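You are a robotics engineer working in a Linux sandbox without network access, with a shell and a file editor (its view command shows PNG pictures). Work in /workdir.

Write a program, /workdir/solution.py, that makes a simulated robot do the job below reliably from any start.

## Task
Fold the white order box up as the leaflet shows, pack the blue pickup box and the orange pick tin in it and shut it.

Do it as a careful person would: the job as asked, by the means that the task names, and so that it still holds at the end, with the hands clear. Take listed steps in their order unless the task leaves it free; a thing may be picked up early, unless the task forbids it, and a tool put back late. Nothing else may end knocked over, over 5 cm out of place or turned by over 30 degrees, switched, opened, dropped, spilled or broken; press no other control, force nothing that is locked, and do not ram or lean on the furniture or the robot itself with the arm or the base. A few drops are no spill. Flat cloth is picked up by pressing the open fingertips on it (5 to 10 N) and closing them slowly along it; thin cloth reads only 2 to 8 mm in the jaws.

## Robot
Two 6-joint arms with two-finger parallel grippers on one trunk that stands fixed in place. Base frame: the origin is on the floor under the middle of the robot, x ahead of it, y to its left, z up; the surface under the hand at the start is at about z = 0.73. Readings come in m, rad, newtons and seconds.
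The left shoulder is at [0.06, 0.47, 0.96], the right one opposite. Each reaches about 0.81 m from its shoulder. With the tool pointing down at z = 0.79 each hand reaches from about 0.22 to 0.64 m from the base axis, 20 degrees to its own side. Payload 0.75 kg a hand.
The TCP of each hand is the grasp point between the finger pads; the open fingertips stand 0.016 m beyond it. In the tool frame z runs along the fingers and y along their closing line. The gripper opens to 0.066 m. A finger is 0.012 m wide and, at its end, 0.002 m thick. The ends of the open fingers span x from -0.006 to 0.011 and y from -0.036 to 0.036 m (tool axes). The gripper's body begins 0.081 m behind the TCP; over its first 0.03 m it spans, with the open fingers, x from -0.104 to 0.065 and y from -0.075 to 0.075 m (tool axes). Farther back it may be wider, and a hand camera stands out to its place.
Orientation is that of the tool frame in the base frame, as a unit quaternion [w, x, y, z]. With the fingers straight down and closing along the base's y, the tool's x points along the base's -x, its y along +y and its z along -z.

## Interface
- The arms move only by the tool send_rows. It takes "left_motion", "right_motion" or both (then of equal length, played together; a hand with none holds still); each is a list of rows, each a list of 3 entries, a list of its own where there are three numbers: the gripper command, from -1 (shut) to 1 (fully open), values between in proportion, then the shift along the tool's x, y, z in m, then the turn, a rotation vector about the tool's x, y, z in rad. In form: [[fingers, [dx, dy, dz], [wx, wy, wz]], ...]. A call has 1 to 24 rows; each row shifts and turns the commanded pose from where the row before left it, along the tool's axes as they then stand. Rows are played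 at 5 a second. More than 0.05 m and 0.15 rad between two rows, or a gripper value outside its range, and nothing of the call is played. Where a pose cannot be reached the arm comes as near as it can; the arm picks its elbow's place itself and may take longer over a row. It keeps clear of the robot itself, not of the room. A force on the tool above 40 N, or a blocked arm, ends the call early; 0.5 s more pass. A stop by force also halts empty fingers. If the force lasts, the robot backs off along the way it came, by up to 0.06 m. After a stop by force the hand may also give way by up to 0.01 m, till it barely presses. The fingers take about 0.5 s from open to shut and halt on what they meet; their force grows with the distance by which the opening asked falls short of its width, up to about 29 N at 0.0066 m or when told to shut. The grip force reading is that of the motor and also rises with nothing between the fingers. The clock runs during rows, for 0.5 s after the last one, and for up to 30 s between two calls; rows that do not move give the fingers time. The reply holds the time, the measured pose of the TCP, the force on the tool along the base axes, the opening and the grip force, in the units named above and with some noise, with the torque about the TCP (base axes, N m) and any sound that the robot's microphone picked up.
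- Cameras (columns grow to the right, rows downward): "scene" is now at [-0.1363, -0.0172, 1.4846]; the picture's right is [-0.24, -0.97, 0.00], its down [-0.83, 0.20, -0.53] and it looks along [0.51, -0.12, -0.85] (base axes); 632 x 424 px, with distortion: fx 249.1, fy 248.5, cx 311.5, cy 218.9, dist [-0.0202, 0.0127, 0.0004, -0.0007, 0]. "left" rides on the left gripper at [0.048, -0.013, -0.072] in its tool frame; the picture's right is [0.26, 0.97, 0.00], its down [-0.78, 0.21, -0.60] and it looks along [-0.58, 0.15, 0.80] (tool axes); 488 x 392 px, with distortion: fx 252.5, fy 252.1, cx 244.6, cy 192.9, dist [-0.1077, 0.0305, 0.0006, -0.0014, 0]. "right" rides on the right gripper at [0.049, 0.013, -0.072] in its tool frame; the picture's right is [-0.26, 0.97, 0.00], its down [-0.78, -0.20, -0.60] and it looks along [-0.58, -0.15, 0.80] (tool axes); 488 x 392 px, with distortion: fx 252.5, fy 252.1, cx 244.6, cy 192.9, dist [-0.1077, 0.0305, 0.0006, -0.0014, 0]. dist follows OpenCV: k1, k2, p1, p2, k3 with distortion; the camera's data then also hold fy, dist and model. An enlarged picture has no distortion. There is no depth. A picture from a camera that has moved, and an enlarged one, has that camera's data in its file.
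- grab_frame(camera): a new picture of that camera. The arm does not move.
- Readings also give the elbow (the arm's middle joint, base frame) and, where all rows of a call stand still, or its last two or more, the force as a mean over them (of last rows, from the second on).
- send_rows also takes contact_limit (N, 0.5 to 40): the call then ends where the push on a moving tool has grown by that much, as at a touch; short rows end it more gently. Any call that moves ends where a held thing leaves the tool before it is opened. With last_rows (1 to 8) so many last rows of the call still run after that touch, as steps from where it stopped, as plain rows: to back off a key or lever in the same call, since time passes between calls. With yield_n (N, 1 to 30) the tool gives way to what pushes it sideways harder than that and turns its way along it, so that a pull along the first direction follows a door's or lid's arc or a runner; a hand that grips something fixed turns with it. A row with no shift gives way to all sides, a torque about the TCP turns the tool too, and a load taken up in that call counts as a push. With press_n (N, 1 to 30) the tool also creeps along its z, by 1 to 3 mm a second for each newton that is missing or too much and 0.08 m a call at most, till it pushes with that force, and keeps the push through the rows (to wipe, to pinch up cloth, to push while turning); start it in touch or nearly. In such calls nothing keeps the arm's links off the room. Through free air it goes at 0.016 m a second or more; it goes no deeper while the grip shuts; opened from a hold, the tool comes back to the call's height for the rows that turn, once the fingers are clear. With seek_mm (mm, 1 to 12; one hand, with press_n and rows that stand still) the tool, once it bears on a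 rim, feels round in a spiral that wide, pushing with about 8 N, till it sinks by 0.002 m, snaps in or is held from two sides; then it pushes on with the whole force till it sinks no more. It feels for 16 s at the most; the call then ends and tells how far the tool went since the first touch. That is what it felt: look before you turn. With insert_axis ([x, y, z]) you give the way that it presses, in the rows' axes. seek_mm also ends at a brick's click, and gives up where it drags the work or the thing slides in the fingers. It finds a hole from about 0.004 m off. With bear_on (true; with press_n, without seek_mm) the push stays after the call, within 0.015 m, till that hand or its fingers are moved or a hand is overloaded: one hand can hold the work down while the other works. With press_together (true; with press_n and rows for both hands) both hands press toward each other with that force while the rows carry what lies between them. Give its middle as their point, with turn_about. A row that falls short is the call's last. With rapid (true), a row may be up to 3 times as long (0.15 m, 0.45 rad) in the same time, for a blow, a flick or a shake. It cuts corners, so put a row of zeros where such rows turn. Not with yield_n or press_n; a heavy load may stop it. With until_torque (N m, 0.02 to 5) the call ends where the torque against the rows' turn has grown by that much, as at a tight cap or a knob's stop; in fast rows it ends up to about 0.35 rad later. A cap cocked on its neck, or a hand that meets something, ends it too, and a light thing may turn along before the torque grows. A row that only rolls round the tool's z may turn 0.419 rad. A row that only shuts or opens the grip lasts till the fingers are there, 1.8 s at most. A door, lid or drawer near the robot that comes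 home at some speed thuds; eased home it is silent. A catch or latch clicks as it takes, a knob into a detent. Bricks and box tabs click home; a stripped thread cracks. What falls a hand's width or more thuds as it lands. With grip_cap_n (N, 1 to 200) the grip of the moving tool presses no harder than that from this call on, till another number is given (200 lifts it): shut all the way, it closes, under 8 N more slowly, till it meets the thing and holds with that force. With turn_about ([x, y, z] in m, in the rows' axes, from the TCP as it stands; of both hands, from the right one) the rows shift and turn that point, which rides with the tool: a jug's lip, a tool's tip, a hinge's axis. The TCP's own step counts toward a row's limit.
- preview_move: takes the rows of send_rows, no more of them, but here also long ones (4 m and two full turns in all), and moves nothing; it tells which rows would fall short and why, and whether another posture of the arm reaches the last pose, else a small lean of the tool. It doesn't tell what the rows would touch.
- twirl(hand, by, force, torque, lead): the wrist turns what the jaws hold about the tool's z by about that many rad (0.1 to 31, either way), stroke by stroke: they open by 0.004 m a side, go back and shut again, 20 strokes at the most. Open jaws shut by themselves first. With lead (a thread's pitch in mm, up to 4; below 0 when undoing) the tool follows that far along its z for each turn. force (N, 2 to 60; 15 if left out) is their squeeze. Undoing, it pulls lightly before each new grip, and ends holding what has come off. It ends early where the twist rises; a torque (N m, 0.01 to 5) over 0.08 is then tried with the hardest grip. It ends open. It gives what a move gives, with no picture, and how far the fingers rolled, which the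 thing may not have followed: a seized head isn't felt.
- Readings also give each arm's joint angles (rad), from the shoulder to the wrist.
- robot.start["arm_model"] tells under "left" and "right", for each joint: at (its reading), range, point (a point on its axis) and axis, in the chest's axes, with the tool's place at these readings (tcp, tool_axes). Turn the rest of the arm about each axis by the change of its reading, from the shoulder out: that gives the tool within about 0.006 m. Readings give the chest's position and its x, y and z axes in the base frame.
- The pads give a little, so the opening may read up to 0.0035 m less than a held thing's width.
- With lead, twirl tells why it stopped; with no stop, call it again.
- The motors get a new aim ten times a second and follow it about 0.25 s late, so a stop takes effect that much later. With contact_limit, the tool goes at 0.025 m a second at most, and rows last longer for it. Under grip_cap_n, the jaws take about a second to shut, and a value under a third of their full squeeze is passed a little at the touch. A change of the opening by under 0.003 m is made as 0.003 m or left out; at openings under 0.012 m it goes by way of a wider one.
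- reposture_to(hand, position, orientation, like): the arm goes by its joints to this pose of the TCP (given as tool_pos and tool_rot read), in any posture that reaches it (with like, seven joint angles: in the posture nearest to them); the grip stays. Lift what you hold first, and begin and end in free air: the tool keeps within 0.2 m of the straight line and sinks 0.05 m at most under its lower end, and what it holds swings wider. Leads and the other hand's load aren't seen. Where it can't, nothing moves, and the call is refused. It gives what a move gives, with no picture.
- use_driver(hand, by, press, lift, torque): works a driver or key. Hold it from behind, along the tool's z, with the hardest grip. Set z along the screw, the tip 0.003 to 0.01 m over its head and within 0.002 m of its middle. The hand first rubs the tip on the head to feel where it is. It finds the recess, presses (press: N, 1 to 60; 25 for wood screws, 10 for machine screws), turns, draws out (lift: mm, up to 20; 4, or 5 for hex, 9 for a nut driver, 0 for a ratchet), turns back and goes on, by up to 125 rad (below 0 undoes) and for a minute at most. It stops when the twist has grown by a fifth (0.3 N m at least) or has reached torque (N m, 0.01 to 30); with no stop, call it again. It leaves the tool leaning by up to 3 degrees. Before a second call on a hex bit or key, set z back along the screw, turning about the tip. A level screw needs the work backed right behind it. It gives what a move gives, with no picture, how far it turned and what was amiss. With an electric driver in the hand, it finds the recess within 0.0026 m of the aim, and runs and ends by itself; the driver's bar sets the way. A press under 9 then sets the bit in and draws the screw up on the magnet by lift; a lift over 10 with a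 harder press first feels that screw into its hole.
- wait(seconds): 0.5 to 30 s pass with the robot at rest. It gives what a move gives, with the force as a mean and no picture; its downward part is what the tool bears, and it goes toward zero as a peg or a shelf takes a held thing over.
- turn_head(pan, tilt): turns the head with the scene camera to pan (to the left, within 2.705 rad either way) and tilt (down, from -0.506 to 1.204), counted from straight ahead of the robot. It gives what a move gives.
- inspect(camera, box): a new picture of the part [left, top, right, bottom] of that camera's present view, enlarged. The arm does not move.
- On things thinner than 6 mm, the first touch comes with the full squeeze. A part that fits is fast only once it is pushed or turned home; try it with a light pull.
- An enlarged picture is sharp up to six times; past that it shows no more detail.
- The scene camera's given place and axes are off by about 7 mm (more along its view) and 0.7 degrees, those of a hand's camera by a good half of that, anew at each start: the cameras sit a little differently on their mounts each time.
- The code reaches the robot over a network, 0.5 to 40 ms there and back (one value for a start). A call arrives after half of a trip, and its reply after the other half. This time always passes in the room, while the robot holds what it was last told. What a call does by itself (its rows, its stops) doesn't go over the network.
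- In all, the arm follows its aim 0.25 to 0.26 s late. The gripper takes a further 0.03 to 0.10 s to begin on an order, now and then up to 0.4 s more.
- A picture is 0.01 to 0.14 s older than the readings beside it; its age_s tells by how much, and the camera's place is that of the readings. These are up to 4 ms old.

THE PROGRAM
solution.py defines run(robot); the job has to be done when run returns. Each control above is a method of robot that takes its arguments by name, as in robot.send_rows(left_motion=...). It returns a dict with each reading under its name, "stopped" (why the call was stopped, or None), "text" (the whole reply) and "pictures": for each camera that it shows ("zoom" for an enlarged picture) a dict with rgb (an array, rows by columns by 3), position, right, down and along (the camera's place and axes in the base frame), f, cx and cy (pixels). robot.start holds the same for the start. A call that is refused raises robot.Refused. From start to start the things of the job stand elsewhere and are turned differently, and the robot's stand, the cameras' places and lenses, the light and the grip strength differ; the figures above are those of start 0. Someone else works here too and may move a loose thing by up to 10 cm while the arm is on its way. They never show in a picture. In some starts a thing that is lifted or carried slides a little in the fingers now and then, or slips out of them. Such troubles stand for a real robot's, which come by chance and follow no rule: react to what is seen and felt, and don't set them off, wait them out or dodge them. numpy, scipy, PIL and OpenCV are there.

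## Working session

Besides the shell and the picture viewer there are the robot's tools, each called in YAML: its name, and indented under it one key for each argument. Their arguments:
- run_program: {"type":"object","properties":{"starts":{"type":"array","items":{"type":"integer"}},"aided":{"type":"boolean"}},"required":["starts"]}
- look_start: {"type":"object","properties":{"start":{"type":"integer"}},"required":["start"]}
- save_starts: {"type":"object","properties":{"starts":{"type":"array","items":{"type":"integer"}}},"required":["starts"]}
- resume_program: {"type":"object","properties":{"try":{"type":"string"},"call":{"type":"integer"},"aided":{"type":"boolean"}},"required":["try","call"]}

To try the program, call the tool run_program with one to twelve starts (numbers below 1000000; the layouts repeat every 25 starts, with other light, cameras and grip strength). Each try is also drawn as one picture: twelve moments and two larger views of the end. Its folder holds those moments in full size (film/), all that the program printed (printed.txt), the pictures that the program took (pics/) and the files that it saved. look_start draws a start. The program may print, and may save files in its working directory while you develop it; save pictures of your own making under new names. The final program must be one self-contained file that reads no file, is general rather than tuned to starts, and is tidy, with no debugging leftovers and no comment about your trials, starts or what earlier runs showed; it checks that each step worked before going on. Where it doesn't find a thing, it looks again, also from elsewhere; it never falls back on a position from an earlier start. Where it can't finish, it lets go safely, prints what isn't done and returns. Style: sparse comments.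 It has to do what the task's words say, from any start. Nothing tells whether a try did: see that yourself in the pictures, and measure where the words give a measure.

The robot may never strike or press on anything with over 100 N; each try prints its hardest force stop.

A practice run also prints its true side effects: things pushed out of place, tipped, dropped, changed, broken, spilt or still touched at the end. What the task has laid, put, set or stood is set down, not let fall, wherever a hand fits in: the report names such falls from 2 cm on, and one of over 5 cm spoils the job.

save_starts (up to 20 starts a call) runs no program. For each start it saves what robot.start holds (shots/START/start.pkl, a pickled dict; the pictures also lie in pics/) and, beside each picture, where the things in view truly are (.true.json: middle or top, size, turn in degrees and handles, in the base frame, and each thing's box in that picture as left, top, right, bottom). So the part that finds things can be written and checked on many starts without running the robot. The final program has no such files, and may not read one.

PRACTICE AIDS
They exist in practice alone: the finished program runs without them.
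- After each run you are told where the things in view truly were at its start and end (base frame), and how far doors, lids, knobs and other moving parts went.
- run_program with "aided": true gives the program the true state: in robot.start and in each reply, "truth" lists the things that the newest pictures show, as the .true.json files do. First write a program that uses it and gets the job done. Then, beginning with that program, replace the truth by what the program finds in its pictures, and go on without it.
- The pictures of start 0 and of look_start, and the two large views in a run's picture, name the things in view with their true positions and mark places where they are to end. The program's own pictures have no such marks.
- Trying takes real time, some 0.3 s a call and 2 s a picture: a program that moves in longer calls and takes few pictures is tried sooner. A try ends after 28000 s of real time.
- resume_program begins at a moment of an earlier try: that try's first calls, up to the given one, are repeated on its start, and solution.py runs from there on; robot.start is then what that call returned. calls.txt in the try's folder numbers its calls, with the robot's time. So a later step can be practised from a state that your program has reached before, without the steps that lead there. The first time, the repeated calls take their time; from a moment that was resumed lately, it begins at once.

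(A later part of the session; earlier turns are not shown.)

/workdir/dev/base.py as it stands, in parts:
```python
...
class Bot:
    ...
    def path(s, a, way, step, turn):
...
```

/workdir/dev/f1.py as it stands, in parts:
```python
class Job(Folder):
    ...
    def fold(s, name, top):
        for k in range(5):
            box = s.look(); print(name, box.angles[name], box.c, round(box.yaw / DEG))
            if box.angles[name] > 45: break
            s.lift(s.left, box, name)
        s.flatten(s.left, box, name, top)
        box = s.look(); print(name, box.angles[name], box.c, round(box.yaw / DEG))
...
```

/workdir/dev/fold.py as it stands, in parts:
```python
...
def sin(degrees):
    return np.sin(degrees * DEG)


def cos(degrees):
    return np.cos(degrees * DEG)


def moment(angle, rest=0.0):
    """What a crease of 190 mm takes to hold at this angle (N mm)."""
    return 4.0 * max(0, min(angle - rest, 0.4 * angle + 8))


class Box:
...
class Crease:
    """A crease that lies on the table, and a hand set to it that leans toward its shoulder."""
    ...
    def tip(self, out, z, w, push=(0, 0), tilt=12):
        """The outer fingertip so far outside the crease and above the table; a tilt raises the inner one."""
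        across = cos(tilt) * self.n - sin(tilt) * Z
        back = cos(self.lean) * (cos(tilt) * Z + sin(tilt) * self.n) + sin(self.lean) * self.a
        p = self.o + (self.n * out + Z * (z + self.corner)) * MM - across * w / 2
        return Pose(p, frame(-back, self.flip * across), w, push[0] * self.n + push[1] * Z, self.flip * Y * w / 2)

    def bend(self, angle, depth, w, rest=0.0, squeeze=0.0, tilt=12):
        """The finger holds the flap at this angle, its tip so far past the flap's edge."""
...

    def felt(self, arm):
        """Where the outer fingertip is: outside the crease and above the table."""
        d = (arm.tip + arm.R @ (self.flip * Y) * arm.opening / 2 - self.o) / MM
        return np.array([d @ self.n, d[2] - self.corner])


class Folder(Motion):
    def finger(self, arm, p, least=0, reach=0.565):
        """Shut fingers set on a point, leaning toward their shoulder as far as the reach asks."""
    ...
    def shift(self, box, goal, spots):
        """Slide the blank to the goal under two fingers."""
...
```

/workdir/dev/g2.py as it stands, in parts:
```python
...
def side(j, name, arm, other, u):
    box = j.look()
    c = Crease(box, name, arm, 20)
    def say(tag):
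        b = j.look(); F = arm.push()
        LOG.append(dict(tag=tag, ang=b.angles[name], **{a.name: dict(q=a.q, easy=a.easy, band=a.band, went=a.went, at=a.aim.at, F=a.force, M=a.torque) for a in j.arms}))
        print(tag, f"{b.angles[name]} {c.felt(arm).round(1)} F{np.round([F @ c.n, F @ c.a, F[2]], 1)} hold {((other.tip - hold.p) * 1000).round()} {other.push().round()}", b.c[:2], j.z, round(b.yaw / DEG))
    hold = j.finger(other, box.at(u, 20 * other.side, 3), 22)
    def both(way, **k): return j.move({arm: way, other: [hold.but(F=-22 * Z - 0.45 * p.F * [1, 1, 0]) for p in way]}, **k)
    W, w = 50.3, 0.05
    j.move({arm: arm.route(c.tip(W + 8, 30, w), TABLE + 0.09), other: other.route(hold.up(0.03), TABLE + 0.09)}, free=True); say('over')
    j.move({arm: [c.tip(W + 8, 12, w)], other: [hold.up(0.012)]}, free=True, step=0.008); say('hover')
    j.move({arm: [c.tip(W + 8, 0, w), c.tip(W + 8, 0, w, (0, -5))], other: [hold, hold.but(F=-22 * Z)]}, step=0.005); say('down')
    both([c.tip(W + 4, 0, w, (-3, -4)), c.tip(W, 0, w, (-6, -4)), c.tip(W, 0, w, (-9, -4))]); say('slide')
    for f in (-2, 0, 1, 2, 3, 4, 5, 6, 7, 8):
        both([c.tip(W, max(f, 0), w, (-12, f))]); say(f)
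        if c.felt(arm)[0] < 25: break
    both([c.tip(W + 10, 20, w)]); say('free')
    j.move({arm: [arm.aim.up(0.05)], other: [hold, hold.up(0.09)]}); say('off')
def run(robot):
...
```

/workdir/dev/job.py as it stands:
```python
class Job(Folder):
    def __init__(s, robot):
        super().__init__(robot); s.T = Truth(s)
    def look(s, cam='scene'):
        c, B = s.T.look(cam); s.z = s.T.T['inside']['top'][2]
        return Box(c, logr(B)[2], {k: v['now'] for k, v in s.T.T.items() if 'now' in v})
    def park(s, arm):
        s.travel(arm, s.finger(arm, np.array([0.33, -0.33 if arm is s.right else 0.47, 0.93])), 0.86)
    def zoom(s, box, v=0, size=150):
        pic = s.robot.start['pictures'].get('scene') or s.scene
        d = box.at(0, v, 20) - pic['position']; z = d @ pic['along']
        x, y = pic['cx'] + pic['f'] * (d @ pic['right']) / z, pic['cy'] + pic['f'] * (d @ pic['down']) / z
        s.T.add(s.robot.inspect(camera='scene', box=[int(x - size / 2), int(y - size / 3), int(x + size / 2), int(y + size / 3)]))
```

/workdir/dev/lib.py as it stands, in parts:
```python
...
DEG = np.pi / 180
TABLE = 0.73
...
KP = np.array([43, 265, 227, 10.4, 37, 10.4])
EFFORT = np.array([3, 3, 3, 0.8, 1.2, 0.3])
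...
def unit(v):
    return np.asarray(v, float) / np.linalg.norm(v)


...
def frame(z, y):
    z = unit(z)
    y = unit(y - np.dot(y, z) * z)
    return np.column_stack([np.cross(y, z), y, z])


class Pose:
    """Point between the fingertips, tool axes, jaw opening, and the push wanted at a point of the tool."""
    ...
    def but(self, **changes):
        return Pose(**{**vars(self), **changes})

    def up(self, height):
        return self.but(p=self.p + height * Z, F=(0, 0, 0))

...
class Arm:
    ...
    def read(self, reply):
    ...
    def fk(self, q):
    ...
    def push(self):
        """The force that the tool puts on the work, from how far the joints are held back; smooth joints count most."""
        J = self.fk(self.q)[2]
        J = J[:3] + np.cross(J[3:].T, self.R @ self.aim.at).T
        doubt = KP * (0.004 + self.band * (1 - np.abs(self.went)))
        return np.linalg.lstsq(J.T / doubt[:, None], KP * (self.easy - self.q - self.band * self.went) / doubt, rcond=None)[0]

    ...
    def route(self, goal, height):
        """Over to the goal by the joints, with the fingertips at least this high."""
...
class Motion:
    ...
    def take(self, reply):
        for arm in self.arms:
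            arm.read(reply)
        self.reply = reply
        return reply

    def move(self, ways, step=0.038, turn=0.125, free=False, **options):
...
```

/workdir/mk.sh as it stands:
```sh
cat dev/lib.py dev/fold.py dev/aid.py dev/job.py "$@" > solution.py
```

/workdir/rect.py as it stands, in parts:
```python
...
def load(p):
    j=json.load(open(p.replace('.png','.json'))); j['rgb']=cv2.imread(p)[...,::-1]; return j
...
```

```bash
cd /workdir && cat > ana4.py <<'E'
import pickle,sys,numpy as np
sys.path.insert(0,'dev'); import lib
np.set_printoptions(precision=2,suppress=True,linewidth=200)
st=pickle.load(open('shots/10/start.pkl','rb')); log=pickle.load(open(sys.argv[1],'rb'))
for h in('right','left'):
    A=lib.Arm(h,st)
    for l in log:
        d=l[h]; p,R,J=A.fk(d['q']); J[:3]+=np.cross(J[3:].T,-0.016*R[:,2]).T
        tau=-J.T@np.r_[d['F'],d['M']]; e=d['easy']-d['q']
        if np.abs(e).max()>0.03: print(h,l['tag'],'e',(e*1000).round().astype(int),'kp*e',e*lib.KP,'tau',tau, 'q',d['q'][3:5])
E
python ana4.py runs/028_start10/log.pkl
```

```text
right down e [  3  31   5   7  17 -13] kp*e [ 0.14  8.09  1.1   0.08  0.64 -0.13] tau [-0.22  6.11  3.82 -0.27  1.17 -0.16] q [0.09 0.29]
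right slide e [-129   24  -21  -24  -12   -6] kp*e [-5.54  6.38 -4.7  -0.25 -0.44 -0.06] tau [-9.52  1.2  -3.78 -1.4  -2.56 -0.39] q [0.1 0.3]
right 0 e [-70  20 -35 -33  -2  15] kp*e [-2.99  5.26 -7.99 -0.34 -0.07  0.16] tau [-4.58  0.16 -2.88 -0.48 -1.9  -0.04] q [0.1  0.27]
right down e [ -2  72  41 -23  50  14] kp*e [-0.1  19.01  9.23 -0.24  1.84  0.15] tau [-0.03 15.07  9.46 -0.16  3.29 -0.08] q [0.02 0.63]
right slide e [-48  55  25 -31  14   4] kp*e [-2.05 14.54  5.57 -0.32  0.5   0.04] tau [-3.55 11.25  4.6  -0.86  0.38 -0.1 ] q [-0.    0.65]
right -2 e [-62  48  25 -39  -2   6] kp*e [-2.66 12.82  5.75 -0.41 -0.09  0.06] tau [-4.87 12.47  6.75 -1.18  1.37 -0.23] q [-0.01  0.66]
right 0 e [-62  50  22 -39  -1   6] kp*e [-2.66 13.22  5.06 -0.41 -0.03  0.06] tau [-4.39 12.61  6.47 -1.17  1.19 -0.26] q [-0.01  0.66]
right 1 e [-61  51  19 -43   2   9] kp*e [-2.63 13.54  4.42 -0.44  0.06  0.09] tau [-4.77 12.31  6.06 -1.31  0.94 -0.32] q [-0.    0.66]
right 2 e [-61  51  19 -43   2   9] kp*e [-2.63 13.54  4.42 -0.44  0.06  0.09] tau [-5.31 12.51  6.23 -1.34  1.01 -0.27] q [-0.    0.66]
right 3 e [-59  49  21 -36   8   8] kp*e [-2.53 13.07  4.77 -0.37  0.31  0.08] tau [-4.25 10.72  5.1  -1.07  0.71 -0.21] q [-0.01  0.65]
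right free e [ 9 73 46 -5 21  7] kp*e [ 0.41 19.36 10.4  -0.05  0.78  0.07] tau [ 0.94 16.25  7.98  0.33  1.52  0.17] q [0.01 0.66]
left down e [ 0 58 33 -6 35 12] kp*e [-0.01 15.25  7.49 -0.07  1.3   0.12] tau [-0.56 12.41  7.76 -0.07  2.55 -0.01] q [0.   0.36]
left slide e [-39  60  40  -2  47  -9] kp*e [-1.69 15.88  9.02 -0.02  1.73 -0.1 ] tau [-3.27 13.28  9.09 -0.59  3.26 -0.11] q [-0.02  0.37]
left 0 e [-59  60  44  -9  45  -6] kp*e [-2.53 15.95 10.1  -0.09  1.68 -0.06] tau [-4.16 13.71  9.47 -0.79  3.45 -0.16] q [-0.02  0.37]
left free e [-5 39 28  5 18  5] kp*e [-0.21 10.33  6.28  0.05  0.65  0.05] tau [-0.81  9.45  4.99  0.04  1.21  0.14] q [-0.    0.38]
left slide e [-86  16  24 -18  34  -6] kp*e [-3.71  4.3   5.42 -0.18  1.24 -0.06] tau [-8.48  5.53  6.39 -0.87  4.39 -0.12] q [-0.64  1.02]
left -2 e [-116    0   23  -36   42   -3] kp*e [-4.98  0.11  5.18 -0.37  1.55 -0.04] tau [-9.74  1.35  4.37 -1.87  4.81 -0.09] q [-0.65  1.03]
left 0 e [-117   -5   16  -46   36    0] kp*e [-5.02 -1.42  3.71 -0.48  1.34  0.  ] tau [-10.36  -0.03   3.37  -2.41   4.53  -0.2 ] q [-0.66  1.03]
left 1 e [-119   -6   11  -36   38   -3] kp*e [-5.1  -1.67  2.61 -0.38  1.42 -0.03] tau [-10.69   0.84   5.36  -1.76   5.78  -0.06] q [-0.68  1.03]
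left 2 e [-118  -10   15  -46   31    0] kp*e [-5.07 -2.61  3.33 -0.47  1.17 -0.01] tau [-8.92 -1.66  1.09 -2.59  3.24 -0.21] q [-0.67  1.04]
```

```bash
cd /workdir && cat > ana5.py <<'E'
import pickle,sys,numpy as np
sys.path.insert(0,'dev'); import lib
np.set_printoptions(precision=2,suppress=True,linewidth=200)
st=pickle.load(open('shots/10/start.pkl','rb')); log=pickle.load(open(sys.argv[1],'rb'))
for h in('right','left'):
    A=lib.Arm(h,st); E=[];T=[]
    for l in log:
        d=l[h]; p,R,J=A.fk(d['q']); J[:3]+=np.cross(J[3:].T,-0.016*R[:,2]).T
        if np.abs(d['easy']-d['q']).max()<1e-9: continue
        T.append(-J.T@np.r_[d['F'],d['M']]); E.append(d['easy']-d['q'])
    E=np.array(E);T=np.array(T)
    for j in range(6):
        c=np.polyfit(E[:,j],T[:,j],1); print(h,j,c,(np.polyval(c,E[:,j])-T[:,j]).std().round(2),E[:,j].std().round(3))
E
python ana5.py runs/028_start10/log.pkl; python - <<'E'
import pickle,sys,numpy as np
sys.path.insert(0,'/workdir/dev'); import lib
st=pickle.load(open('/workdir/shots/10/start.pkl','rb'))
for s in (10,3,7):
  log=pickle.load(open(f'/workdir/runs/026_start{s}/log.pkl','rb'))
  for h in('left','right'):
    A=lib.Arm(h,st); T=[];E=[]
    for l in log[2::3]:
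        d=l[h]; p,R,J=A.fk(d['q']); J[:3]+=np.cross(J[3:].T,-0.016*R[:,2]).T
        T.append(-J.T@np.r_[d['F'],d['M']]); E.append(d['cmd']-d['q'])
    T=np.array(T);E=np.array(E)
    print(s,h,[ (int(np.polyfit(E[:,j],T[:,j],1)[0]), round(T[:,j].std(),2)) for j in range(6)])
E
```

```text
right 0 [73.48 -0.07] 0.41 0.038
right 1 [254.25  -2.09] 1.81 0.025
right 2 [172.71   1.45] 1.76 0.022
right 3 [23.76  0.02] 0.42 0.017
right 4 [80.17 -0.38] 1.13 0.013
right 5 [ 4.4  -0.13] 0.14 0.011
left 0 [83.07 -0.17] 0.94 0.05
left 1 [206.56   0.53] 1.61 0.025
left 2 [202.81   0.53] 1.83 0.018
left 3 [48.56 -0.11] 0.36 0.019
left 4 [116.79  -0.52] 1.34 0.018
left 5 [ 3.31 -0.04] 0.09 0.007
10 left [(43, np.float64(0.48)), (98, np.float64(1.36)), (171, np.float64(1.59)), (3, np.float64(0.22)), (51, np.float64(0.85)), (3, np.float64(0.09))]
10 right [(21, np.float64(0.42)), (79, np.float64(1.28)), (148, np.float64(1.73)), (0, np.float64(0.2)), (15, np.float64(1.04)), (2, np.float64(0.08))]
3 left [(41, np.float64(0.35)), (89, np.float64(1.1)), (93, np.float64(1.28)), (5, np.float64(0.21)), (52, np.float64(0.74)), (5, np.float64(0.1))]
3 right [(43, np.float64(0.45)), (71, np.float64(1.3)), (157, np.float64(1.51)), (-1, np.float64(0.22)), (-26, np.float64(0.89)), (5, np.float64(0.08))]
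7 left [(39, np.float64(0.38)), (83, np.float64(1.15)), (122, np.float64(1.36)), (0, np.float64(0.23)), (37, np.float64(0.82)), (7, np.float64(0.12))]
7 right [(33, np.float64(0.47)), (82, np.float64(1.27)), (173, np.float64(1.69)), (0, np.float64(0.19)), (6, np.float64(1.08)), (1, np.float64(0.07))]
```

```bash
cd /workdir && sed -i 's/^KP = .*/KP = np.array([78, 230, 210, 30, 70, 15])/' dev/lib.py && cat > dev/id2.py <<'E'
import pickle
def run(robot):
    j = Job(robot); log = []
    spots = {j.left: np.array([0.6, 0.43, TABLE]), j.right: np.array([0.34, -0.22, TABLE])}
    for lean in ((20, 0), (15, 30), (25, -30), (-5, 15)):
        poses = {}
        for a, p in spots.items():
            out = unit((p - a.shoulder) * [1, 1, 0]); t = np.cross(Z, out)
            poses[a] = Pose(p + 0.002 * Z, frame(out * np.tan(lean[0] * DEG) + t * np.tan(lean[1] * DEG) - Z, t), 0.0)
        j.move({a: a.route(p.up(0.03), 0.8) for a, p in poses.items()}, free=True)
        j.move({a: [p.up(0.01)] for a, p in poses.items()}, free=True, step=0.008)
        for F in ((0, 0, -6), (0, 0, -16), (7, 0, -16), (-7, 0, -16), (0, 7, -16), (0, -7, -16), (0, 0, -16), (0, 0, -6)):
            j.move({a: [p.but(F=F)] for a, p in poses.items()})
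            j.take(robot.wait(seconds=1))
            log.append(dict(want=F, **{a.name: dict(q=a.q, easy=a.easy, band=a.band, slack=a.slack, went=a.went, F=a.force, M=a.torque, e=a.tip - a.aim.p) for a in j.arms}))
        j.move({a: [p, p.up(0.03)] for a, p in poses.items()})
    pickle.dump(log, open('log.pkl', 'wb'))
E
sh mk.sh dev/id2.py; python mock.py 10 | cut -c1-150 | grep -E "UNR|TOO|Err|Fail" | head -3
```

```text
UNREACH right 2 [ 0.337 -0.221  0.763]
UNREACH right 2 [ 0.337 -0.22   0.757]
UNREACH right 3 [ 0.334 -0.227  0.749]
```

run_program:
  starts: [10]

```text
start 10: the program ran to its end; ended at 112 s after 120 calls; force stops 0; side effects: none; picture: runs/029_start10/film.png
truly, at the start (base frame, m): white order box middle [0.447, 0.113, 0.731], turned 2.0 degrees; blue pickup box middle [0.499, -0.257, 0.749], turned -179.0 degrees; white order box inside top [0.447, 0.115, 0.733], turned 2.0 degrees; orange pick tin middle [0.501, -0.17, 0.747], turned 173.0 degrees; white order box left side middle [0.33, 0.109, 0.731], turned to 0.0 degrees (shut 90.0, open 0.0); white order box inner wall middle [0.453, -0.065, 0.731], turned to 0.0 degrees (shut 90.0, open 0.0); order board middle [0.5, -0.215, 0.734], turned 178.0 degrees; white order box wall top middle [0.452, -0.037, 0.731], turned to -0.0 degrees (shut 90.0, open 0.0); white order box left front ear middle [0.335, -0.013, 0.731], turned to -0.0 degrees (shut 90.0, open 0.0); white order box left back ear middle [0.326, 0.23, 0.731], turned to 0.0 degrees (shut 90.0, open 0.0); white order box front wall middle [0.451, -0.009, 0.731], turned to -0.0 degrees (shut 90.0, open 0.0); white order box back wall middle [0.443, 0.235, 0.731], turned to -0.0 degrees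 (shut 90.0, open 0.0); white order box right front ear middle [0.568, -0.005, 0.731], turned to -0.0 degrees (shut 90.0, open 0.0); white order box left lid wing middle [0.332, 0.351, 0.731], turned to 0.0 degrees (shut 90.0, open 0.0); white order box right side middle [0.564, 0.117, 0.731], turned to 0.0 degrees (shut 90.0, open 0.0); white order box lid middle [0.438, 0.351, 0.731], turned to 0.0 degrees (shut 90.0, open 0.0)
truly, at the end (base frame, m): white order box middle [0.447, 0.113, 0.731], turned 2.0 degrees; blue pickup box middle [0.499, -0.257, 0.749], turned -179.0 degrees; white order box inside top [0.447, 0.115, 0.733], turned 2.0 degrees; orange pick tin middle [0.501, -0.17, 0.747], turned 173.0 degrees; white order box right lid wing middle [0.545, 0.358, 0.731], turned to 0.0 degrees (shut 90.0, open 0.0); order board middle [0.5, -0.215, 0.734], turned 178.0 degrees; white order box lid flap middle [0.434, 0.463, 0.731], turned to 0.0 degrees (shut 90.0, open 0.0); white order box lid middle [0.438, 0.351, 0.731], turned to 0.0 degrees (shut 90.0, open 0.0); white order box inner wall middle [0.453, -0.065, 0.731], turned to 0.0 degrees (shut 90.0, open 0.0); white order box right back ear middle [0.559, 0.238, 0.731], turned to 0.0 degrees (shut 90.0, open 0.0); white order box left front ear middle [0.335, -0.013, 0.731], turned to -0.0 degrees (shut 90.0, open 0.0); yellow band t-shirt middle [0.705, 0.614, 0.765], its own corners (two of the hem, then the upper outer ends) [[0.701, 0.533, 0.732], [0.682, 0.609, 0.731], [0.803, 0.63, 0.731], [0.632, 0.553, 0.733]], the middle of its top edge [0.758, 0.706, 0.732], 17% lying open; white order box wall top middle [0.452, -0.037, 0.731], turned to -0.0 degrees (shut 90.0, open 0.0); white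 order box front wall middle [0.451, -0.009, 0.731], turned to -0.0 degrees (shut 90.0, open 0.0); white order box back wall middle [0.443, 0.235, 0.731], turned to -0.0 degrees (shut 90.0, open 0.0); white order box left lid wing middle [0.332, 0.351, 0.731], turned to 0.0 degrees (shut 90.0, open 0.0)
truly, parts that move: white order box left side turns from 90 (shut) to 0 (open) degrees: 0 at the start, 0 to 0 on the way, 0 at the end; white order box inner wall turns from 90 (shut) to 0 (open) degrees: 0 at the start, 0 to 0 on the way, 0 at the end; white order box wall top turns from 90 (shut) to 0 (open) degrees: -0 at the start, -0 to -0 on the way, -0 at the end; white order box left front ear turns from 90 (shut) to 0 (open) degrees: -0 at the start, -0 to -0 on the way, -0 at the end; white order box left back ear turns from 90 (shut) to 0 (open) degrees: 0 at the start, 0 to 0 on the way, 0 at the end; white order box front wall turns from 90 (shut) to 0 (open) degrees: -0 at the start, -0 to -0 on the way, -0 at the end; white order box back wall turns from 90 (shut) to 0 (open) degrees: -0 at the start, -0 to -0 on the way, -0 at the end; white order box right front ear turns from 90 (shut) to 0 (open) degrees: -0 at the start, -0 to -0 on the way, -0 at the end
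```

```bash
cd /workdir && cat > ana6.py <<'E'
import pickle,sys,glob,numpy as np
from scipy.optimize import least_squares
sys.path.insert(0,'dev'); import lib
np.set_printoptions(precision=1,suppress=True,linewidth=200)
st=pickle.load(open('shots/10/start.pkl','rb')); log=pickle.load(open(sorted(glob.glob('runs/*'))[-1]+'/log.pkl','rb'))
for h in('left','right'):
    A=lib.Arm(h,st); E=[];T=[];JJ=[]
    for i,l in enumerate(log):
        d=l[h]; p,R,J=A.fk(d['q']); JJ.append(J[:3]); T.append(-J[:3].T@d['F']); E.append(d['easy']-d['q'])
        if i<16: print(l['want'],-d['F'],d['M'],d['e']*1000,(E[-1]*1000).round().astype(int))
    E=np.array(E);T=np.array(T)
    print(h,[np.polyfit(E[:,j],T[:,j],1)[0].round() for j in range(6)])
    def res(k):
        kp=np.r_[78,k]; r=[]
        for e,J in zip(E,JJ):
            s=np.array([.005,.012,.006,.004,.004]); M=J.T[:5]/kp[:,None]/s[:,None]
            r.append(M@np.linalg.lstsq(M,e[:5]/s,rcond=None)[0]-e[:5]/s)
        return np.concatenate(r)
    f=least_squares(res,[230,210,30,70]); print(f.x,f.fun.std())
E
python ana6.py
```

```text
(0, 0, -6) [  6.3  -1.8 -16.6] [ 0.1  0.1 -0.1] [-2.6 -1.3  1.4] [  1  33   8  17  -3 -14]
(0, 0, -16) [  8.8  -1.9 -26. ] [ 0. -0. -0.] [-2.6 -1.3  1.3] [ 3 55 24  6  7  2]
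(7, 0, -16) [ 10.8  -1.5 -15.2] [ 0.   0.4 -0. ] [-2.5 -1.3  1.3] [ 10  26  -1   4 -13   1]
(-7, 0, -16) [  0.5  -1.5 -26.7] [ 0.  -0.3  0. ] [-2.6 -1.3  1.3] [-6 62 37  2 27 -1]
(0, 7, -16) [  4.8   6.1 -20.2] [-0.2  0.4  0.1] [-2.5 -0.9  1.2] [54 32 17 26  2 -1]
(0, -7, -16) [  2.2  -9.9 -14.7] [ 0.2  0.1 -0.1] [-2.5 -1.6  1.5] [-52  32  13 -13   2  -2]
(0, 0, -16) [  4.3   0.2 -15.9] [0.  0.1 0.1] [-2.6 -1.3  1.5] [ 5 35 18 11  2 -4]
(0, 0, -6) [ 4.9 -0.  -7.4] [ 0.   0.2 -0. ] [-2.6 -1.2  1.6] [  4   9   1  15 -10  -6]
(0, 0, -6) [  4.7   0.7 -14.1] [0.1 0.1 0.2] [ 0.6 -3.   2.7] [  7  35   8 -15   2   6]
(0, 0, -16) [ -0.7   1.2 -25.3] [0.2 0.3 0.1] [ 0.7 -3.   2.4] [  4  56  26 -31  -4  -5]
(7, 0, -16) [ 14.1  -1.  -13.5] [ 0.   0.1 -0.1] [ 0.8 -2.9  2.6] [  8  25   3  -5 -20   0]
(-7, 0, -16) [ -4.3  -2.2 -22.7] [ 0.1 -0.2 -0.3] [ 0.5 -3.   2.7] [ -7  63  38 -54  12   0]
(0, 7, -16) [ -2.2   7.  -14.2] [-0.   0.2  0.1] [ 0.4 -2.5  2.4] [52 32 22 -1  6  0]
(0, -7, -16) [  1.2  -8.2 -14.9] [0.6 0.2 0. ] [ 0.6 -3.2  2.7] [-53  29  16 -48 -22   5]
(0, 0, -16) [  4.7  -1.9 -20.7] [-0.1  0.   0.1] [ 0.4 -2.8  2.5] [  4  42  29 -21  -8   4]
(0, 0, -6) [ 4.1 -0.9 -3.5] [0.  0.1 0. ] [ 1.9 -2.8  3.3] [ 5  7  8 -2  0  2]
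left [np.float64(75.0), np.float64(219.0), np.float64(188.0), np.float64(45.0), np.float64(70.0), np.float64(0.0)]
[175.9 158.7  36.9  45.9] 0.7086845158458749
(0, 0, -6) [  5.1   4.2 -18.8] [-0.2  0.2  0. ] [-2.1 -1.3  0. ] [ -3  20   6 -13   0   4]
(0, 0, -16) [  3.    3.  -22.6] [ 0.1 -0.  -0. ] [-2.1 -1.2  0. ] [ -3  36  16 -17  13  10]
(7, 0, -16) [ 12.4   5.1 -18.6] [-0.1  0.2  0. ] [-1.9 -1.4  0. ] [-26  17  -6 -25  -5  15]
(-7, 0, -16) [ -3.8   3.2 -25.6] [ 0.1 -0.3 -0.1] [-2.2 -1.1  0.1] [25 42 29 -1 24 -1]
(0, 7, -16) [  6.7  12.6 -18.6] [-0.1 -0.1  0.1] [-2.  -1.1  0.1] [ 27  18  -2  25  -9 -27]
(0, -7, -16) [  2.9  -3.7 -26. ] [ 0.1 -0.   0. ] [-2.3 -1.5 -0.1] [-27  41  27 -67  23  54]
(0, 0, -16) [  3.8   5.7 -17.9] [ 0. -0. -0.] [-2.2 -1.2  0.1] [  4  23   6 -33   7  28]
(0, 0, -6) [  6.7   6.2 -11.4] [-0.1  0.   0. ] [-2.2 -1.3  0.1] [  5   7  -2 -33  -6  24]
(0, 0, -6) [  8.    5.2 -15.2] [-0.2  0.1 -0.1] [-2.4 -1.5 -0.7] [ -3  16  -2   4 -15  -7]
(0, 0, -16) [  1.    0.2 -21.4] [0.1 0.3 0.2] [-2.3 -1.5 -0.8] [ -2  31  16 -16 -27  -5]
(7, 0, -16) [  8.5   2.4 -17. ] [0.2 0.7 0.3] [-2.2 -1.7 -0.9] [-26   9  -8   5 -44  -9]
(-7, 0, -16) [-10.5  -0.6 -20.8] [0.1 0.2 0. ] [-2.6 -1.5 -0.7] [ 27  38  30 -28  -5  -6]
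(0, 7, -16) [  1.9  11.2 -17.9] [-0.1  0.4  0.2] [-2.4 -1.3 -0.6] [ 28  14  -1  17 -16  -5]
(0, -7, -16) [ -1.1  -9.6 -22.2] [0.1 0.3 0. ] [-2.4 -1.8 -0.8] [-28  36  19 -43 -30   9]
(0, 0, -16) [  6.2   2.2 -16.6] [-0.   0.  -0.1] [-2.4 -1.6 -0.8] [  1  22   7   0 -20 -13]
(0, 0, -6) [ 2.6  0.1 -1.6] [ 0.   0.1 -0. ] [-0.6 -0.8 -0.5] [ 2  2 -1  3 -3 -6]
right [np.float64(77.0), np.float64(214.0), np.float64(231.0), np.float64(22.0), np.float64(81.0), np.float64(-0.0)]
[149.8 134.4  28.9  53.9] 1.7805572600667574
```

```bash
cd /workdir && sed -i 's/^KP = .*/KP = np.array([77, 210, 190, 38, 60, 15])/' dev/lib.py
python - <<'E'
s=open('dev/g2.py').read()
a=s.index("    for f in (-2"); b=s.index("    j.move({arm: [arm.aim.up(0.05)]")
s=s[:a]+'''    for t in (4, 9, 15, 22, 32, 45):
        both([c.bend(t, 0, w, squeeze=9)]); say(t)
        if c.felt(arm)[0] < 25: break
    both([c.bend(30, 0, w, squeeze=4), c.bend(15, 0, w, 15), c.tip(W + 10, 10, w)]); say('free')
'''+s[b:]
open('dev/g2.py','w').write(s)
E
sh mk.sh dev/g2.py; python mock.py 10 | cut -c1-150 | grep -E "TOO|Err|Fail" | head -3
```

```text
(no output)
```

run_program:
  starts: [10]
  aided: true

```text
start 10: the program ran to its end; ended at 41 s after 72 calls; force stops 0; side effects: none; picture: runs/030_start10/film.png
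truly, at the start (base frame, m): white order box middle [0.447, 0.113, 0.731], turned 2.0 degrees; blue pickup box middle [0.499, -0.257, 0.749], turned -179.0 degrees; white order box inside top [0.447, 0.115, 0.733], turned 2.0 degrees; orange pick tin middle [0.501, -0.17, 0.747], turned 173.0 degrees; white order box left side middle [0.33, 0.109, 0.731], turned to 0.0 degrees (shut 90.0, open 0.0); white order box inner wall middle [0.453, -0.065, 0.731], turned to 0.0 degrees (shut 90.0, open 0.0); order board middle [0.5, -0.215, 0.734], turned 178.0 degrees; white order box wall top middle [0.452, -0.037, 0.731], turned to -0.0 degrees (shut 90.0, open 0.0); white order box left front ear middle [0.335, -0.013, 0.731], turned to -0.0 degrees (shut 90.0, open 0.0); white order box left back ear middle [0.326, 0.23, 0.731], turned to 0.0 degrees (shut 90.0, open 0.0); white order box front wall middle [0.451, -0.009, 0.731], turned to -0.0 degrees (shut 90.0, open 0.0); white order box back wall middle [0.443, 0.235, 0.731], turned to -0.0 degrees (shut 90.0, open 0.0); white order box right front ear middle [0.568, -0.005, 0.731], turned to -0.0 degrees (shut 90.0, open 0.0); white order box left lid wing middle [0.332, 0.351, 0.731], turned to 0.0 degrees (shut 90.0, open 0.0); white order box right side middle [0.564, 0.117, 0.731], turned to 0.0 degrees (shut 90.0, open 0.0); white order box lid middle [0.438, 0.351, 0.731], turned to 0.0 degrees (shut 90.0, open 0.0)
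truly, at the end (base frame, m): white order box middle [0.41, 0.104, 0.732], turned 2.0 degrees; blue pickup box middle [0.499, -0.257, 0.749], turned -179.0 degrees; white order box inside top [0.41, 0.106, 0.733], turned 2.0 degrees; orange pick tin middle [0.501, -0.17, 0.747], turned 173.0 degrees; white order box right side middle [0.526, 0.109, 0.732], turned to 0.1 degrees (shut 90.0, open 0.0); white order box right back ear middle [0.521, 0.23, 0.732], turned to 0.0 degrees (shut 90.0, open 0.0); white order box left side middle [0.293, 0.099, 0.732], turned to 0.0 degrees (shut 90.0, open 0.0); white order box front wall middle [0.415, -0.018, 0.732], turned to 0.0 degrees (shut 90.0, open 0.0); white order box left front ear middle [0.298, -0.023, 0.732], turned to 0.0 degrees (shut 90.0, open 0.0); white order box wall top middle [0.416, -0.046, 0.732], turned to -0.0 degrees (shut 90.0, open 0.0); white order box right front ear middle [0.531, -0.013, 0.732], turned to 0.0 degrees (shut 90.0, open 0.0); white order box back wall middle [0.404, 0.226, 0.731], turned to -0.0 degrees (shut 90.0, open 0.0); white order box inner wall middle [0.417, -0.074, 0.732], turned to 0.0 degrees (shut 90.0, open 0.0); white order box left back ear middle [0.288, 0.22, 0.732], turned to 0.0 degrees (shut 90.0, open 0.0); order box leaflet middle [0.756, 0.132, 0.863], turned -100.0 degrees; white order box right lid wing middle [0.506, 0.35, 0.732], turned to 0.0 degrees (shut 90.0, open 0.0)
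truly, parts that move: white order box left side turns from 90 (shut) to 0 (open) degrees: 0 at the start, 0 to 7.3 on the way, 0 at the end; white order box inner wall turns from 90 (shut) to 0 (open) degrees: 0 at the start, 0 to 0 on the way, 0 at the end; white order box wall top turns from 90 (shut) to 0 (open) degrees: -0 at the start, -0 to -0 on the way, -0 at the end; white order box left front ear turns from 90 (shut) to 0 (open) degrees: -0 at the start, -0 to -0 on the way, 0 at the end; white order box left back ear turns from 90 (shut) to 0 (open) degrees: 0 at the start, 0 to 0 on the way, 0 at the end; white order box front wall turns from 90 (shut) to 0 (open) degrees: -0 at the start, -0 to -0 on the way, 0 at the end; white order box back wall turns from 90 (shut) to 0 (open) degrees: -0 at the start, -0 to -0 on the way, -0 at the end; white order box right front ear turns from 90 (shut) to 0 (open) degrees: -0 at the start, -0 to -0 on the way, 0 at the end
over 0.0 [56.5 29.4] F[-1.  -3.9 -7.8] hold [ 1. -0. 31.] [-1.  0. -1.] [0.41  0.106] 0.733 1
hover 0.0 [57.5 10.6] F[ 1.3 -1.1  0.1] hold [-1.  0. 11.] [ 0. -0. -0.] [0.41  0.106] 0.733 1
down 0.0 [58.1  1.7] F[ 0.9 -1.8 -7.4] hold [-0. -0.  1.] [ -0.  -0. -23.] [0.412 0.104] 0.733 1
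slide -0.0 [52.1  1.6] F[-9.8 -1.8 -4.2] hold [-0. -0.  1.] [ -3.  -2. -29.] [0.412 0.104] 0.733 1
4 0.1 [52.2  1.6] F[-7.5  4.7  9.5] hold [-0. -0.  1.] [ -1.  -3. -30.] [0.412 0.104] 0.733 1
9 1.6 [51.8  2.8] F[-6.8  7.2  8.8] hold [-0. -0.  1.] [ -2.  -3. -30.] [0.412 0.104] 0.733 1
15 7.3 [51.9  7.6] F[-7.   5.3  3.9] hold [-0. -0.  1.] [ -2.  -3. -30.] [0.412 0.104] 0.733 1
22 0.0 [13.1 17.6] F[-1.  -1.4 -1.3] hold [-0. -0.  1.] [ -0.  -4. -31.] [0.412 0.104] 0.733 1
free 0.0 [58.5 13.3] F[ 0.3 -0.1  0.7] hold [-0. -0.  1.] [  2.  -1. -22.] [0.412 0.104] 0.733 1
off 0.0 [59.5 56.7] F[1.4 0.  2.3] hold [-2.  3. 86.] [-1.  0.  2.] [0.413 0.104] 0.733 1
over 0.0 [53.6 21.2] F[ 0.5 -0.4  0.1] hold [-1. -1. 29.] [ 1.  1. -2.] [0.413 0.104] 0.733 1
hover 0.0 [58.7 12.1] F[-0.4  0.5  0.6] hold [ 1. -1. 13.] [-0.  0. -0.] [0.413 0.104] 0.733 1
down 0.0 [59.1 -1. ] F[-0.4  0.3 -5.4] hold [ 1. -1.  0.] [ -1.  -1. -22.] [0.413 0.104] 0.733 1
slide 0.0 [48.2 -0.9] F[ -4.9  -4.3 -11.1] hold [ 1. -1.  0.] [  5.   1. -21.] [0.412 0.104] 0.733 1
4 2.1 [47.8  0.7] F[-4.3 -3.7 -2.7] hold [ 1. -1.  0.] [  5.   1. -22.] [0.412 0.104] 0.733 1
9 6.1 [47.4  4.4] F[-6.1 -2.  -1.7] hold [ 1. -1.  0.] [  6.   3. -24.] [0.412 0.104] 0.733 1
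15 9.4 [46.4  7.1] F[-7.5 -0.6 -0.3] hold [ 0. -1.  0.] [  6.   3. -24.] [0.412 0.104] 0.733 1
22 12.0 [44.3  9.4] F[-7.2 -1.   0.1] hold [-1. -1.  0.] [  7.   5. -25.] [0.41  0.105] 0.733 2
32 0.1 [12.9 11.5] F[-0.7  2.1  1.2] hold [-1. -1.  0.] [  6.   3. -23.] [0.409 0.105] 0.733 2
free 0.1 [58.1 10.8] F[ 0.6 -0.  -0.9] hold [-1. -1.  0.] [  2.   4. -29.] [0.409 0.105] 0.733 2
off 0.1 [59.8 59.4] F[-0.4  1.   0.8] hold [-1. -0. 87.] [-1. -3.  2.] [0.41  0.106] 0.733 2
```

```bash
cd /workdir
python - <<'E'
s=open('dev/fold.py').read()
s=s.replace("    return 4.0 * max(0, min(angle - rest, 0.4 * angle + 8))","    return 230 * np.clip((angle - rest) / (rest * 2 / 3 + 13.5), 0, 1)")
s=s.replace('''    def felt(self, arm):''','''    def anchor(self, arm):
        """Take the crease's place from where the fingertip has met the work."""
        at = arm.aim.at
        self.o = self.o + arm.tip + arm.R @ at - arm.aim.p - arm.aim.R @ at

    def felt(self, arm):''')
open('dev/fold.py','w').write(s)
s=open('dev/g2.py').read()
a=s.index("    for t in (4, 9"); b=s.index("    j.move({arm: [arm.aim.up(0.05)]")
s=s[:a]+'''    c.anchor(arm)
    both([c.tip(W, 0, w, (-15, -2))]); say('squeeze')
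    c.anchor(arm)
    for t in (5, 10, 15, 22, 30, 40):
        both([c.bend(t, 0, w, squeeze=15)]); say(t)
        if c.felt(arm)[0] < 25: break
    both([c.bend(30, 0, w, 15, squeeze=8), c.bend(15, 0, w, 15), c.tip(W + 10, 10, w)]); say('free')
    rest = j.T[name]
    if rest > 4:
        w = 0.032
        both([c.tip(W + 8, 1, w), c.bend(rest, 15, w, rest)], step=0.005); say('under')
        angles = np.linspace(rest + 8, 158, 16)
        way = [c.bend(t, 15, w, rest, 6 * cos(min(t, 90))) for t in angles]
        for k in range(0, 16, 2):
            both(way[k:k + 2]); say(round(angles[k + 1]))
            arm.bias = np.clip(arm.bias + 0.6 * (arm.qa - arm.q), -EFFORT / KP, EFFORT / KP)
        j.zoom(box)
        arm.bias = arm.bias * 0
        both([c.bend(t, 15, w, 86) for t in np.linspace(150, 80, 6)] + [c.tip(14, 70, w)]); say('end')
'''+s[b:]
s=s.replace("arm.aim.up(0.05)","arm.aim.up(0.03)")
open('dev/g2.py','w').write(s)
E
sh mk.sh dev/g2.py; python mock.py 10 | cut -c1-150 | grep -E "TOO|Err|Fail" | head -3
```

```text
(no output)
```

run_program:
  starts: [10]
  aided: true

```text
start 10: the program ran to its end; ended at 46 s after 81 calls; force stops 1, the hardest at 40 N; side effects: none; picture: runs/031_start10/film.png
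truly, at the start (base frame, m): white order box middle [0.447, 0.113, 0.731], turned 2.0 degrees; blue pickup box middle [0.499, -0.257, 0.749], turned -179.0 degrees; white order box inside top [0.447, 0.115, 0.733], turned 2.0 degrees; orange pick tin middle [0.501, -0.17, 0.747], turned 173.0 degrees; white order box left side middle [0.33, 0.109, 0.731], turned to 0.0 degrees (shut 90.0, open 0.0); white order box inner wall middle [0.453, -0.065, 0.731], turned to 0.0 degrees (shut 90.0, open 0.0); order board middle [0.5, -0.215, 0.734], turned 178.0 degrees; white order box wall top middle [0.452, -0.037, 0.731], turned to -0.0 degrees (shut 90.0, open 0.0); white order box left front ear middle [0.335, -0.013, 0.731], turned to -0.0 degrees (shut 90.0, open 0.0); white order box left back ear middle [0.326, 0.23, 0.731], turned to 0.0 degrees (shut 90.0, open 0.0); white order box front wall middle [0.451, -0.009, 0.731], turned to -0.0 degrees (shut 90.0, open 0.0); white order box back wall middle [0.443, 0.235, 0.731], turned to -0.0 degrees (shut 90.0, open 0.0); white order box right front ear middle [0.568, -0.005, 0.731], turned to -0.0 degrees (shut 90.0, open 0.0); white order box left lid wing middle [0.332, 0.351, 0.731], turned to 0.0 degrees (shut 90.0, open 0.0); white order box right side middle [0.564, 0.117, 0.731], turned to 0.0 degrees (shut 90.0, open 0.0); white order box lid middle [0.438, 0.351, 0.731], turned to 0.0 degrees (shut 90.0, open 0.0)
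truly, at the end (base frame, m): white order box middle [0.403, 0.107, 0.732], turned 5.0 degrees; blue pickup box middle [0.499, -0.257, 0.749], turned -179.0 degrees; white order box inside top [0.403, 0.109, 0.733], turned 5.0 degrees; orange pick tin middle [0.501, -0.17, 0.747], turned 173.0 degrees; white order box right side middle [0.52, 0.116, 0.732], turned to 0.2 degrees (shut 90.0, open 0.0); white order box right back ear middle [0.509, 0.237, 0.732], turned to 0.0 degrees (shut 90.0, open 0.0); white order box left side middle [0.287, 0.097, 0.732], turned to 0.2 degrees (shut 90.0, open 0.0); white order box front wall middle [0.413, -0.014, 0.732], turned to 0.1 degrees (shut 90.0, open 0.0); white order box left front ear middle [0.297, -0.025, 0.732], turned to 0.0 degrees (shut 90.0, open 0.0); white order box right front ear middle [0.529, -0.006, 0.732], turned to 0.0 degrees (shut 90.0, open 0.0); white order box wall top middle [0.416, -0.043, 0.732], turned to -0.0 degrees (shut 90.0, open 0.0); white order box back wall middle [0.393, 0.228, 0.731], turned to -0.0 degrees (shut 90.0, open 0.0); white order box inner wall middle [0.418, -0.071, 0.732], turned to 0.0 degrees (shut 90.0, open 0.0); white order box left back ear middle [0.277, 0.218, 0.732], turned to 0.0 degrees (shut 90.0, open 0.0); order box leaflet middle [0.756, 0.132, 0.863], turned -100.0 degrees; white order box right lid wing middle [0.49, 0.356, 0.732], turned to 0.0 degrees (shut 90.0, open 0.0)
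truly, parts that move: white order box left side turns from 90 (shut) to 0 (open) degrees: 0 at the start, 0 to 12.1 on the way, 0.2 at the end; white order box inner wall turns from 90 (shut) to 0 (open) degrees: 0 at the start, 0 to 0 on the way, 0 at the end; white order box wall top turns from 90 (shut) to 0 (open) degrees: -0 at the start, -0 to -0 on the way, -0 at the end; white order box left front ear turns from 90 (shut) to 0 (open) degrees: -0 at the start, -0 to -0 on the way, 0 at the end; white order box left back ear turns from 90 (shut) to 0 (open) degrees: 0 at the start, 0 to 0 on the way, 0 at the end; white order box front wall turns from 90 (shut) to 0 (open) degrees: -0 at the start, -0 to 0.1 on the way, 0.1 at the end; white order box back wall turns from 90 (shut) to 0 (open) degrees: -0 at the start, -0 to -0 on the way, -0 at the end; white order box right front ear turns from 90 (shut) to 0 (open) degrees: -0 at the start, -0 to -0 on the way, 0 at the end
over 0.0 [56.8 29.3] F[-0.3 -2.1 -5. ] hold [-0.  1. 30.] [-0.  0. -1.] [0.409 0.107] 0.733 1
hover 0.0 [57.8 11.2] F[ 1.1 -0.4  0.3] hold [-2.  2. 10.] [ 0. -1. -0.] [0.409 0.107] 0.733 1
down 0.0 [58.9  1.7] F[-0.1 -2.2 -8.4] hold [ 0. -1.  1.] [ -2.   3. -22.] [0.409 0.107] 0.733 1
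slide 0.0 [54.9  1.5] F[-10.9  -3.6  -5.4] hold [ 0. -1.  1.] [ -3.  -0. -27.] [0.409 0.107] 0.733 1
squeeze 0.0 [50.7 -0.1] F[-14.2   2.3   1.8] hold [ 0. -1.  1.] [ -6.  -1. -27.] [0.409 0.107] 0.733 1
5 4.5 [51.   3.1] F[-13.8   1.9   2.2] hold [ 0. -1.  1.] [ -5.  -1. -29.] [0.409 0.107] 0.733 1
10 6.9 [50.9  5.7] F[-14.3   2.4   4.4] hold [ 0. -1.  1.] [ -5.  -1. -28.] [0.409 0.107] 0.733 1
15 12.1 [50.4 10.1] F[-14.8   2.7   3.4] hold [ 0. -1.  1.] [ -6.  -1. -28.] [0.409 0.107] 0.733 1
STOP stopped in row 1 (left hand): the force on the tool passed its limit at 40 N (the readings are from after the stop); the commanded pose is now the measured one
22 0.2 [51.6 21. ] F[0. 0. 0.] hold [-1. -2.  2.] [0. 0. 0.] [0.409 0.106] 0.733 1
30 0.2 [-22.3  22.3] F[ 0.6 -1.1  0.4] hold [-1. -3.  1.] [ -5.  -1. -27.] [0.409 0.106] 0.733 1
free 0.2 [56.4  4.4] F[ 2.8  4.1 10.7] hold [-1. -2.  2.] [  1.   0. -19.] [0.409 0.106] 0.733 1
off 0.2 [56.2 31.8] F[1.8 3.  3.2] hold [ 1.  2. 85.] [-7.  5.  8.] [0.41  0.105] 0.733 1
over 0.0 [55.5 23.1] F[-0.1 -0.4 -0.3] hold [ 1. -8. 22.] [ 0. -0.  1.] [0.41  0.105] 0.733 1
hover 0.0 [60.9 12.5] F[-0.7 -0.  -0.2] hold [-2. -6.  6.] [0. 0. 1.] [0.41  0.105] 0.733 1
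down 0.0 [61.9 -1. ] F[-3.3  0.8 -4. ] hold [ 0. -2.  1.] [  0.  -0. -24.] [0.411 0.106] 0.733 1
slide 0.0 [50.7 -0.9] F[-8.2 -2.4 -9.4] hold [ 0. -2.  1.] [  5.   1. -21.] [0.411 0.106] 0.733 1
squeeze 0.0 [49.1 -0. ] F[-12.1  -2.7  -4.9] hold [-0. -2.  1.] [  7.  -0. -17.] [0.411 0.106] 0.733 1
5 1.3 [47.   0.7] F[-11.6  -3.5  -1.4] hold [-2. -3.  1.] [  9.   2. -19.] [0.407 0.106] 0.733 3
10 7.0 [46.3  5.6] F[-12.1  -2.8  -0.8] hold [-2. -3.  0.] [  8.   1. -18.] [0.407 0.106] 0.733 3
15 11.0 [45.1  9. ] F[-12.6  -2.6  -0.6] hold [-2. -3.  0.] [  8.   1. -17.] [0.406 0.107] 0.733 3
22 12.0 [42.6 10.2] F[-12.3  -2.6  -0.7] hold [-3. -3.  0.] [ 10.   4. -21.] [0.404 0.107] 0.733 4
30 0.2 [-5.6  8.4] F[-1.6  2.8  0.7] hold [-3. -3.  0.] [  9.   4. -21.] [0.402 0.108] 0.733 4
free 0.2 [61.   8.9] F[-2.   1.4  1.8] hold [-3. -3.  0.] [  1.   2. -23.] [0.402 0.108] 0.733 4
off 0.2 [61.7 40.4] F[-2.1  1.8  1.2] hold [-3. -2. 83.] [ 0. -1.  3.] [0.403 0.109] 0.733 5
```

```bash
cd /workdir && cat > dev/g3.py <<'E'
def side(j, name, arm, other, u):
    box = j.look()
    c = Crease(box, name, arm, 20)
    pic = j.robot.grab_frame(camera=arm.name)['pictures'][arm.name]
    W, w = 50.3, 0.05
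    d = arm.tip + arm.R @ (c.flip * Y) * w / 2 - pic['position']; z = d @ pic['along']
    x, y = pic['cx'] + pic['f'] * (d @ pic['right']) / z, pic['cy'] + pic['f'] * (d @ pic['down']) / z
    def say(tag):
        b = j.look(); F = arm.push()
        j.robot.inspect(camera=arm.name, box=[int(x - 45), int(y - 35), int(x + 45), int(y + 30)])
        print(tag, f"{b.angles[name]} {c.felt(arm).round(1)} F{np.round([F @ c.n, F @ c.a, F[2]], 1)}", b.c[:2], j.z, round(b.yaw / DEG))
    hold = j.finger(other, box.at(u, 20 * other.side, 3), 22)
    def both(way, **k): return j.move({arm: way, other: [hold.but(F=-18 * Z - 0.6 * p.F * [1, 1, 0]) for p in way]}, **k)
    j.move({arm: arm.route(c.tip(W + 8, 30, w), TABLE + 0.09), other: other.route(hold.up(0.03), TABLE + 0.09)}, free=True)
    j.move({arm: [c.tip(W + 8, 12, w)], other: [hold.up(0.012)]}, free=True, step=0.008)
    j.move({arm: [c.tip(W + 8, 0, w), c.tip(W + 8, 0, w, (0, -5))], other: [hold, hold.but(F=-18 * Z)]}, step=0.005); say('down')
    both([c.tip(W + 4, 0, w, (-3, -4)), c.tip(W, 0, w, (-6, -4)), c.tip(W, 0, w, (-10, -4))]); say('slide')
    c.anchor(arm)
    for t in (3, 6, 8, 10, 12, 14, 16, 18, 20, 22):
        both([c.tip(W * cos(t), W * sin(t), w, (-10, 0))]); say(t)
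        if c.felt(arm)[0] < 25: break
def run(robot):
    j = Job(robot); box = j.look()
    j.shift(box, Box((0.40, 0.11), 0), ([(0, 230), (30, 170), (40, 120)], [(0, -170), (-40, -170), (0, -125)]))
    side(j, 'right side', j.left, j.right, -45)
E
sh mk.sh dev/g3.py; python mock.py 10 | cut -c1-150 | grep -E "TOO|Err|Fail" | head -3
```

```text
(no output)
```

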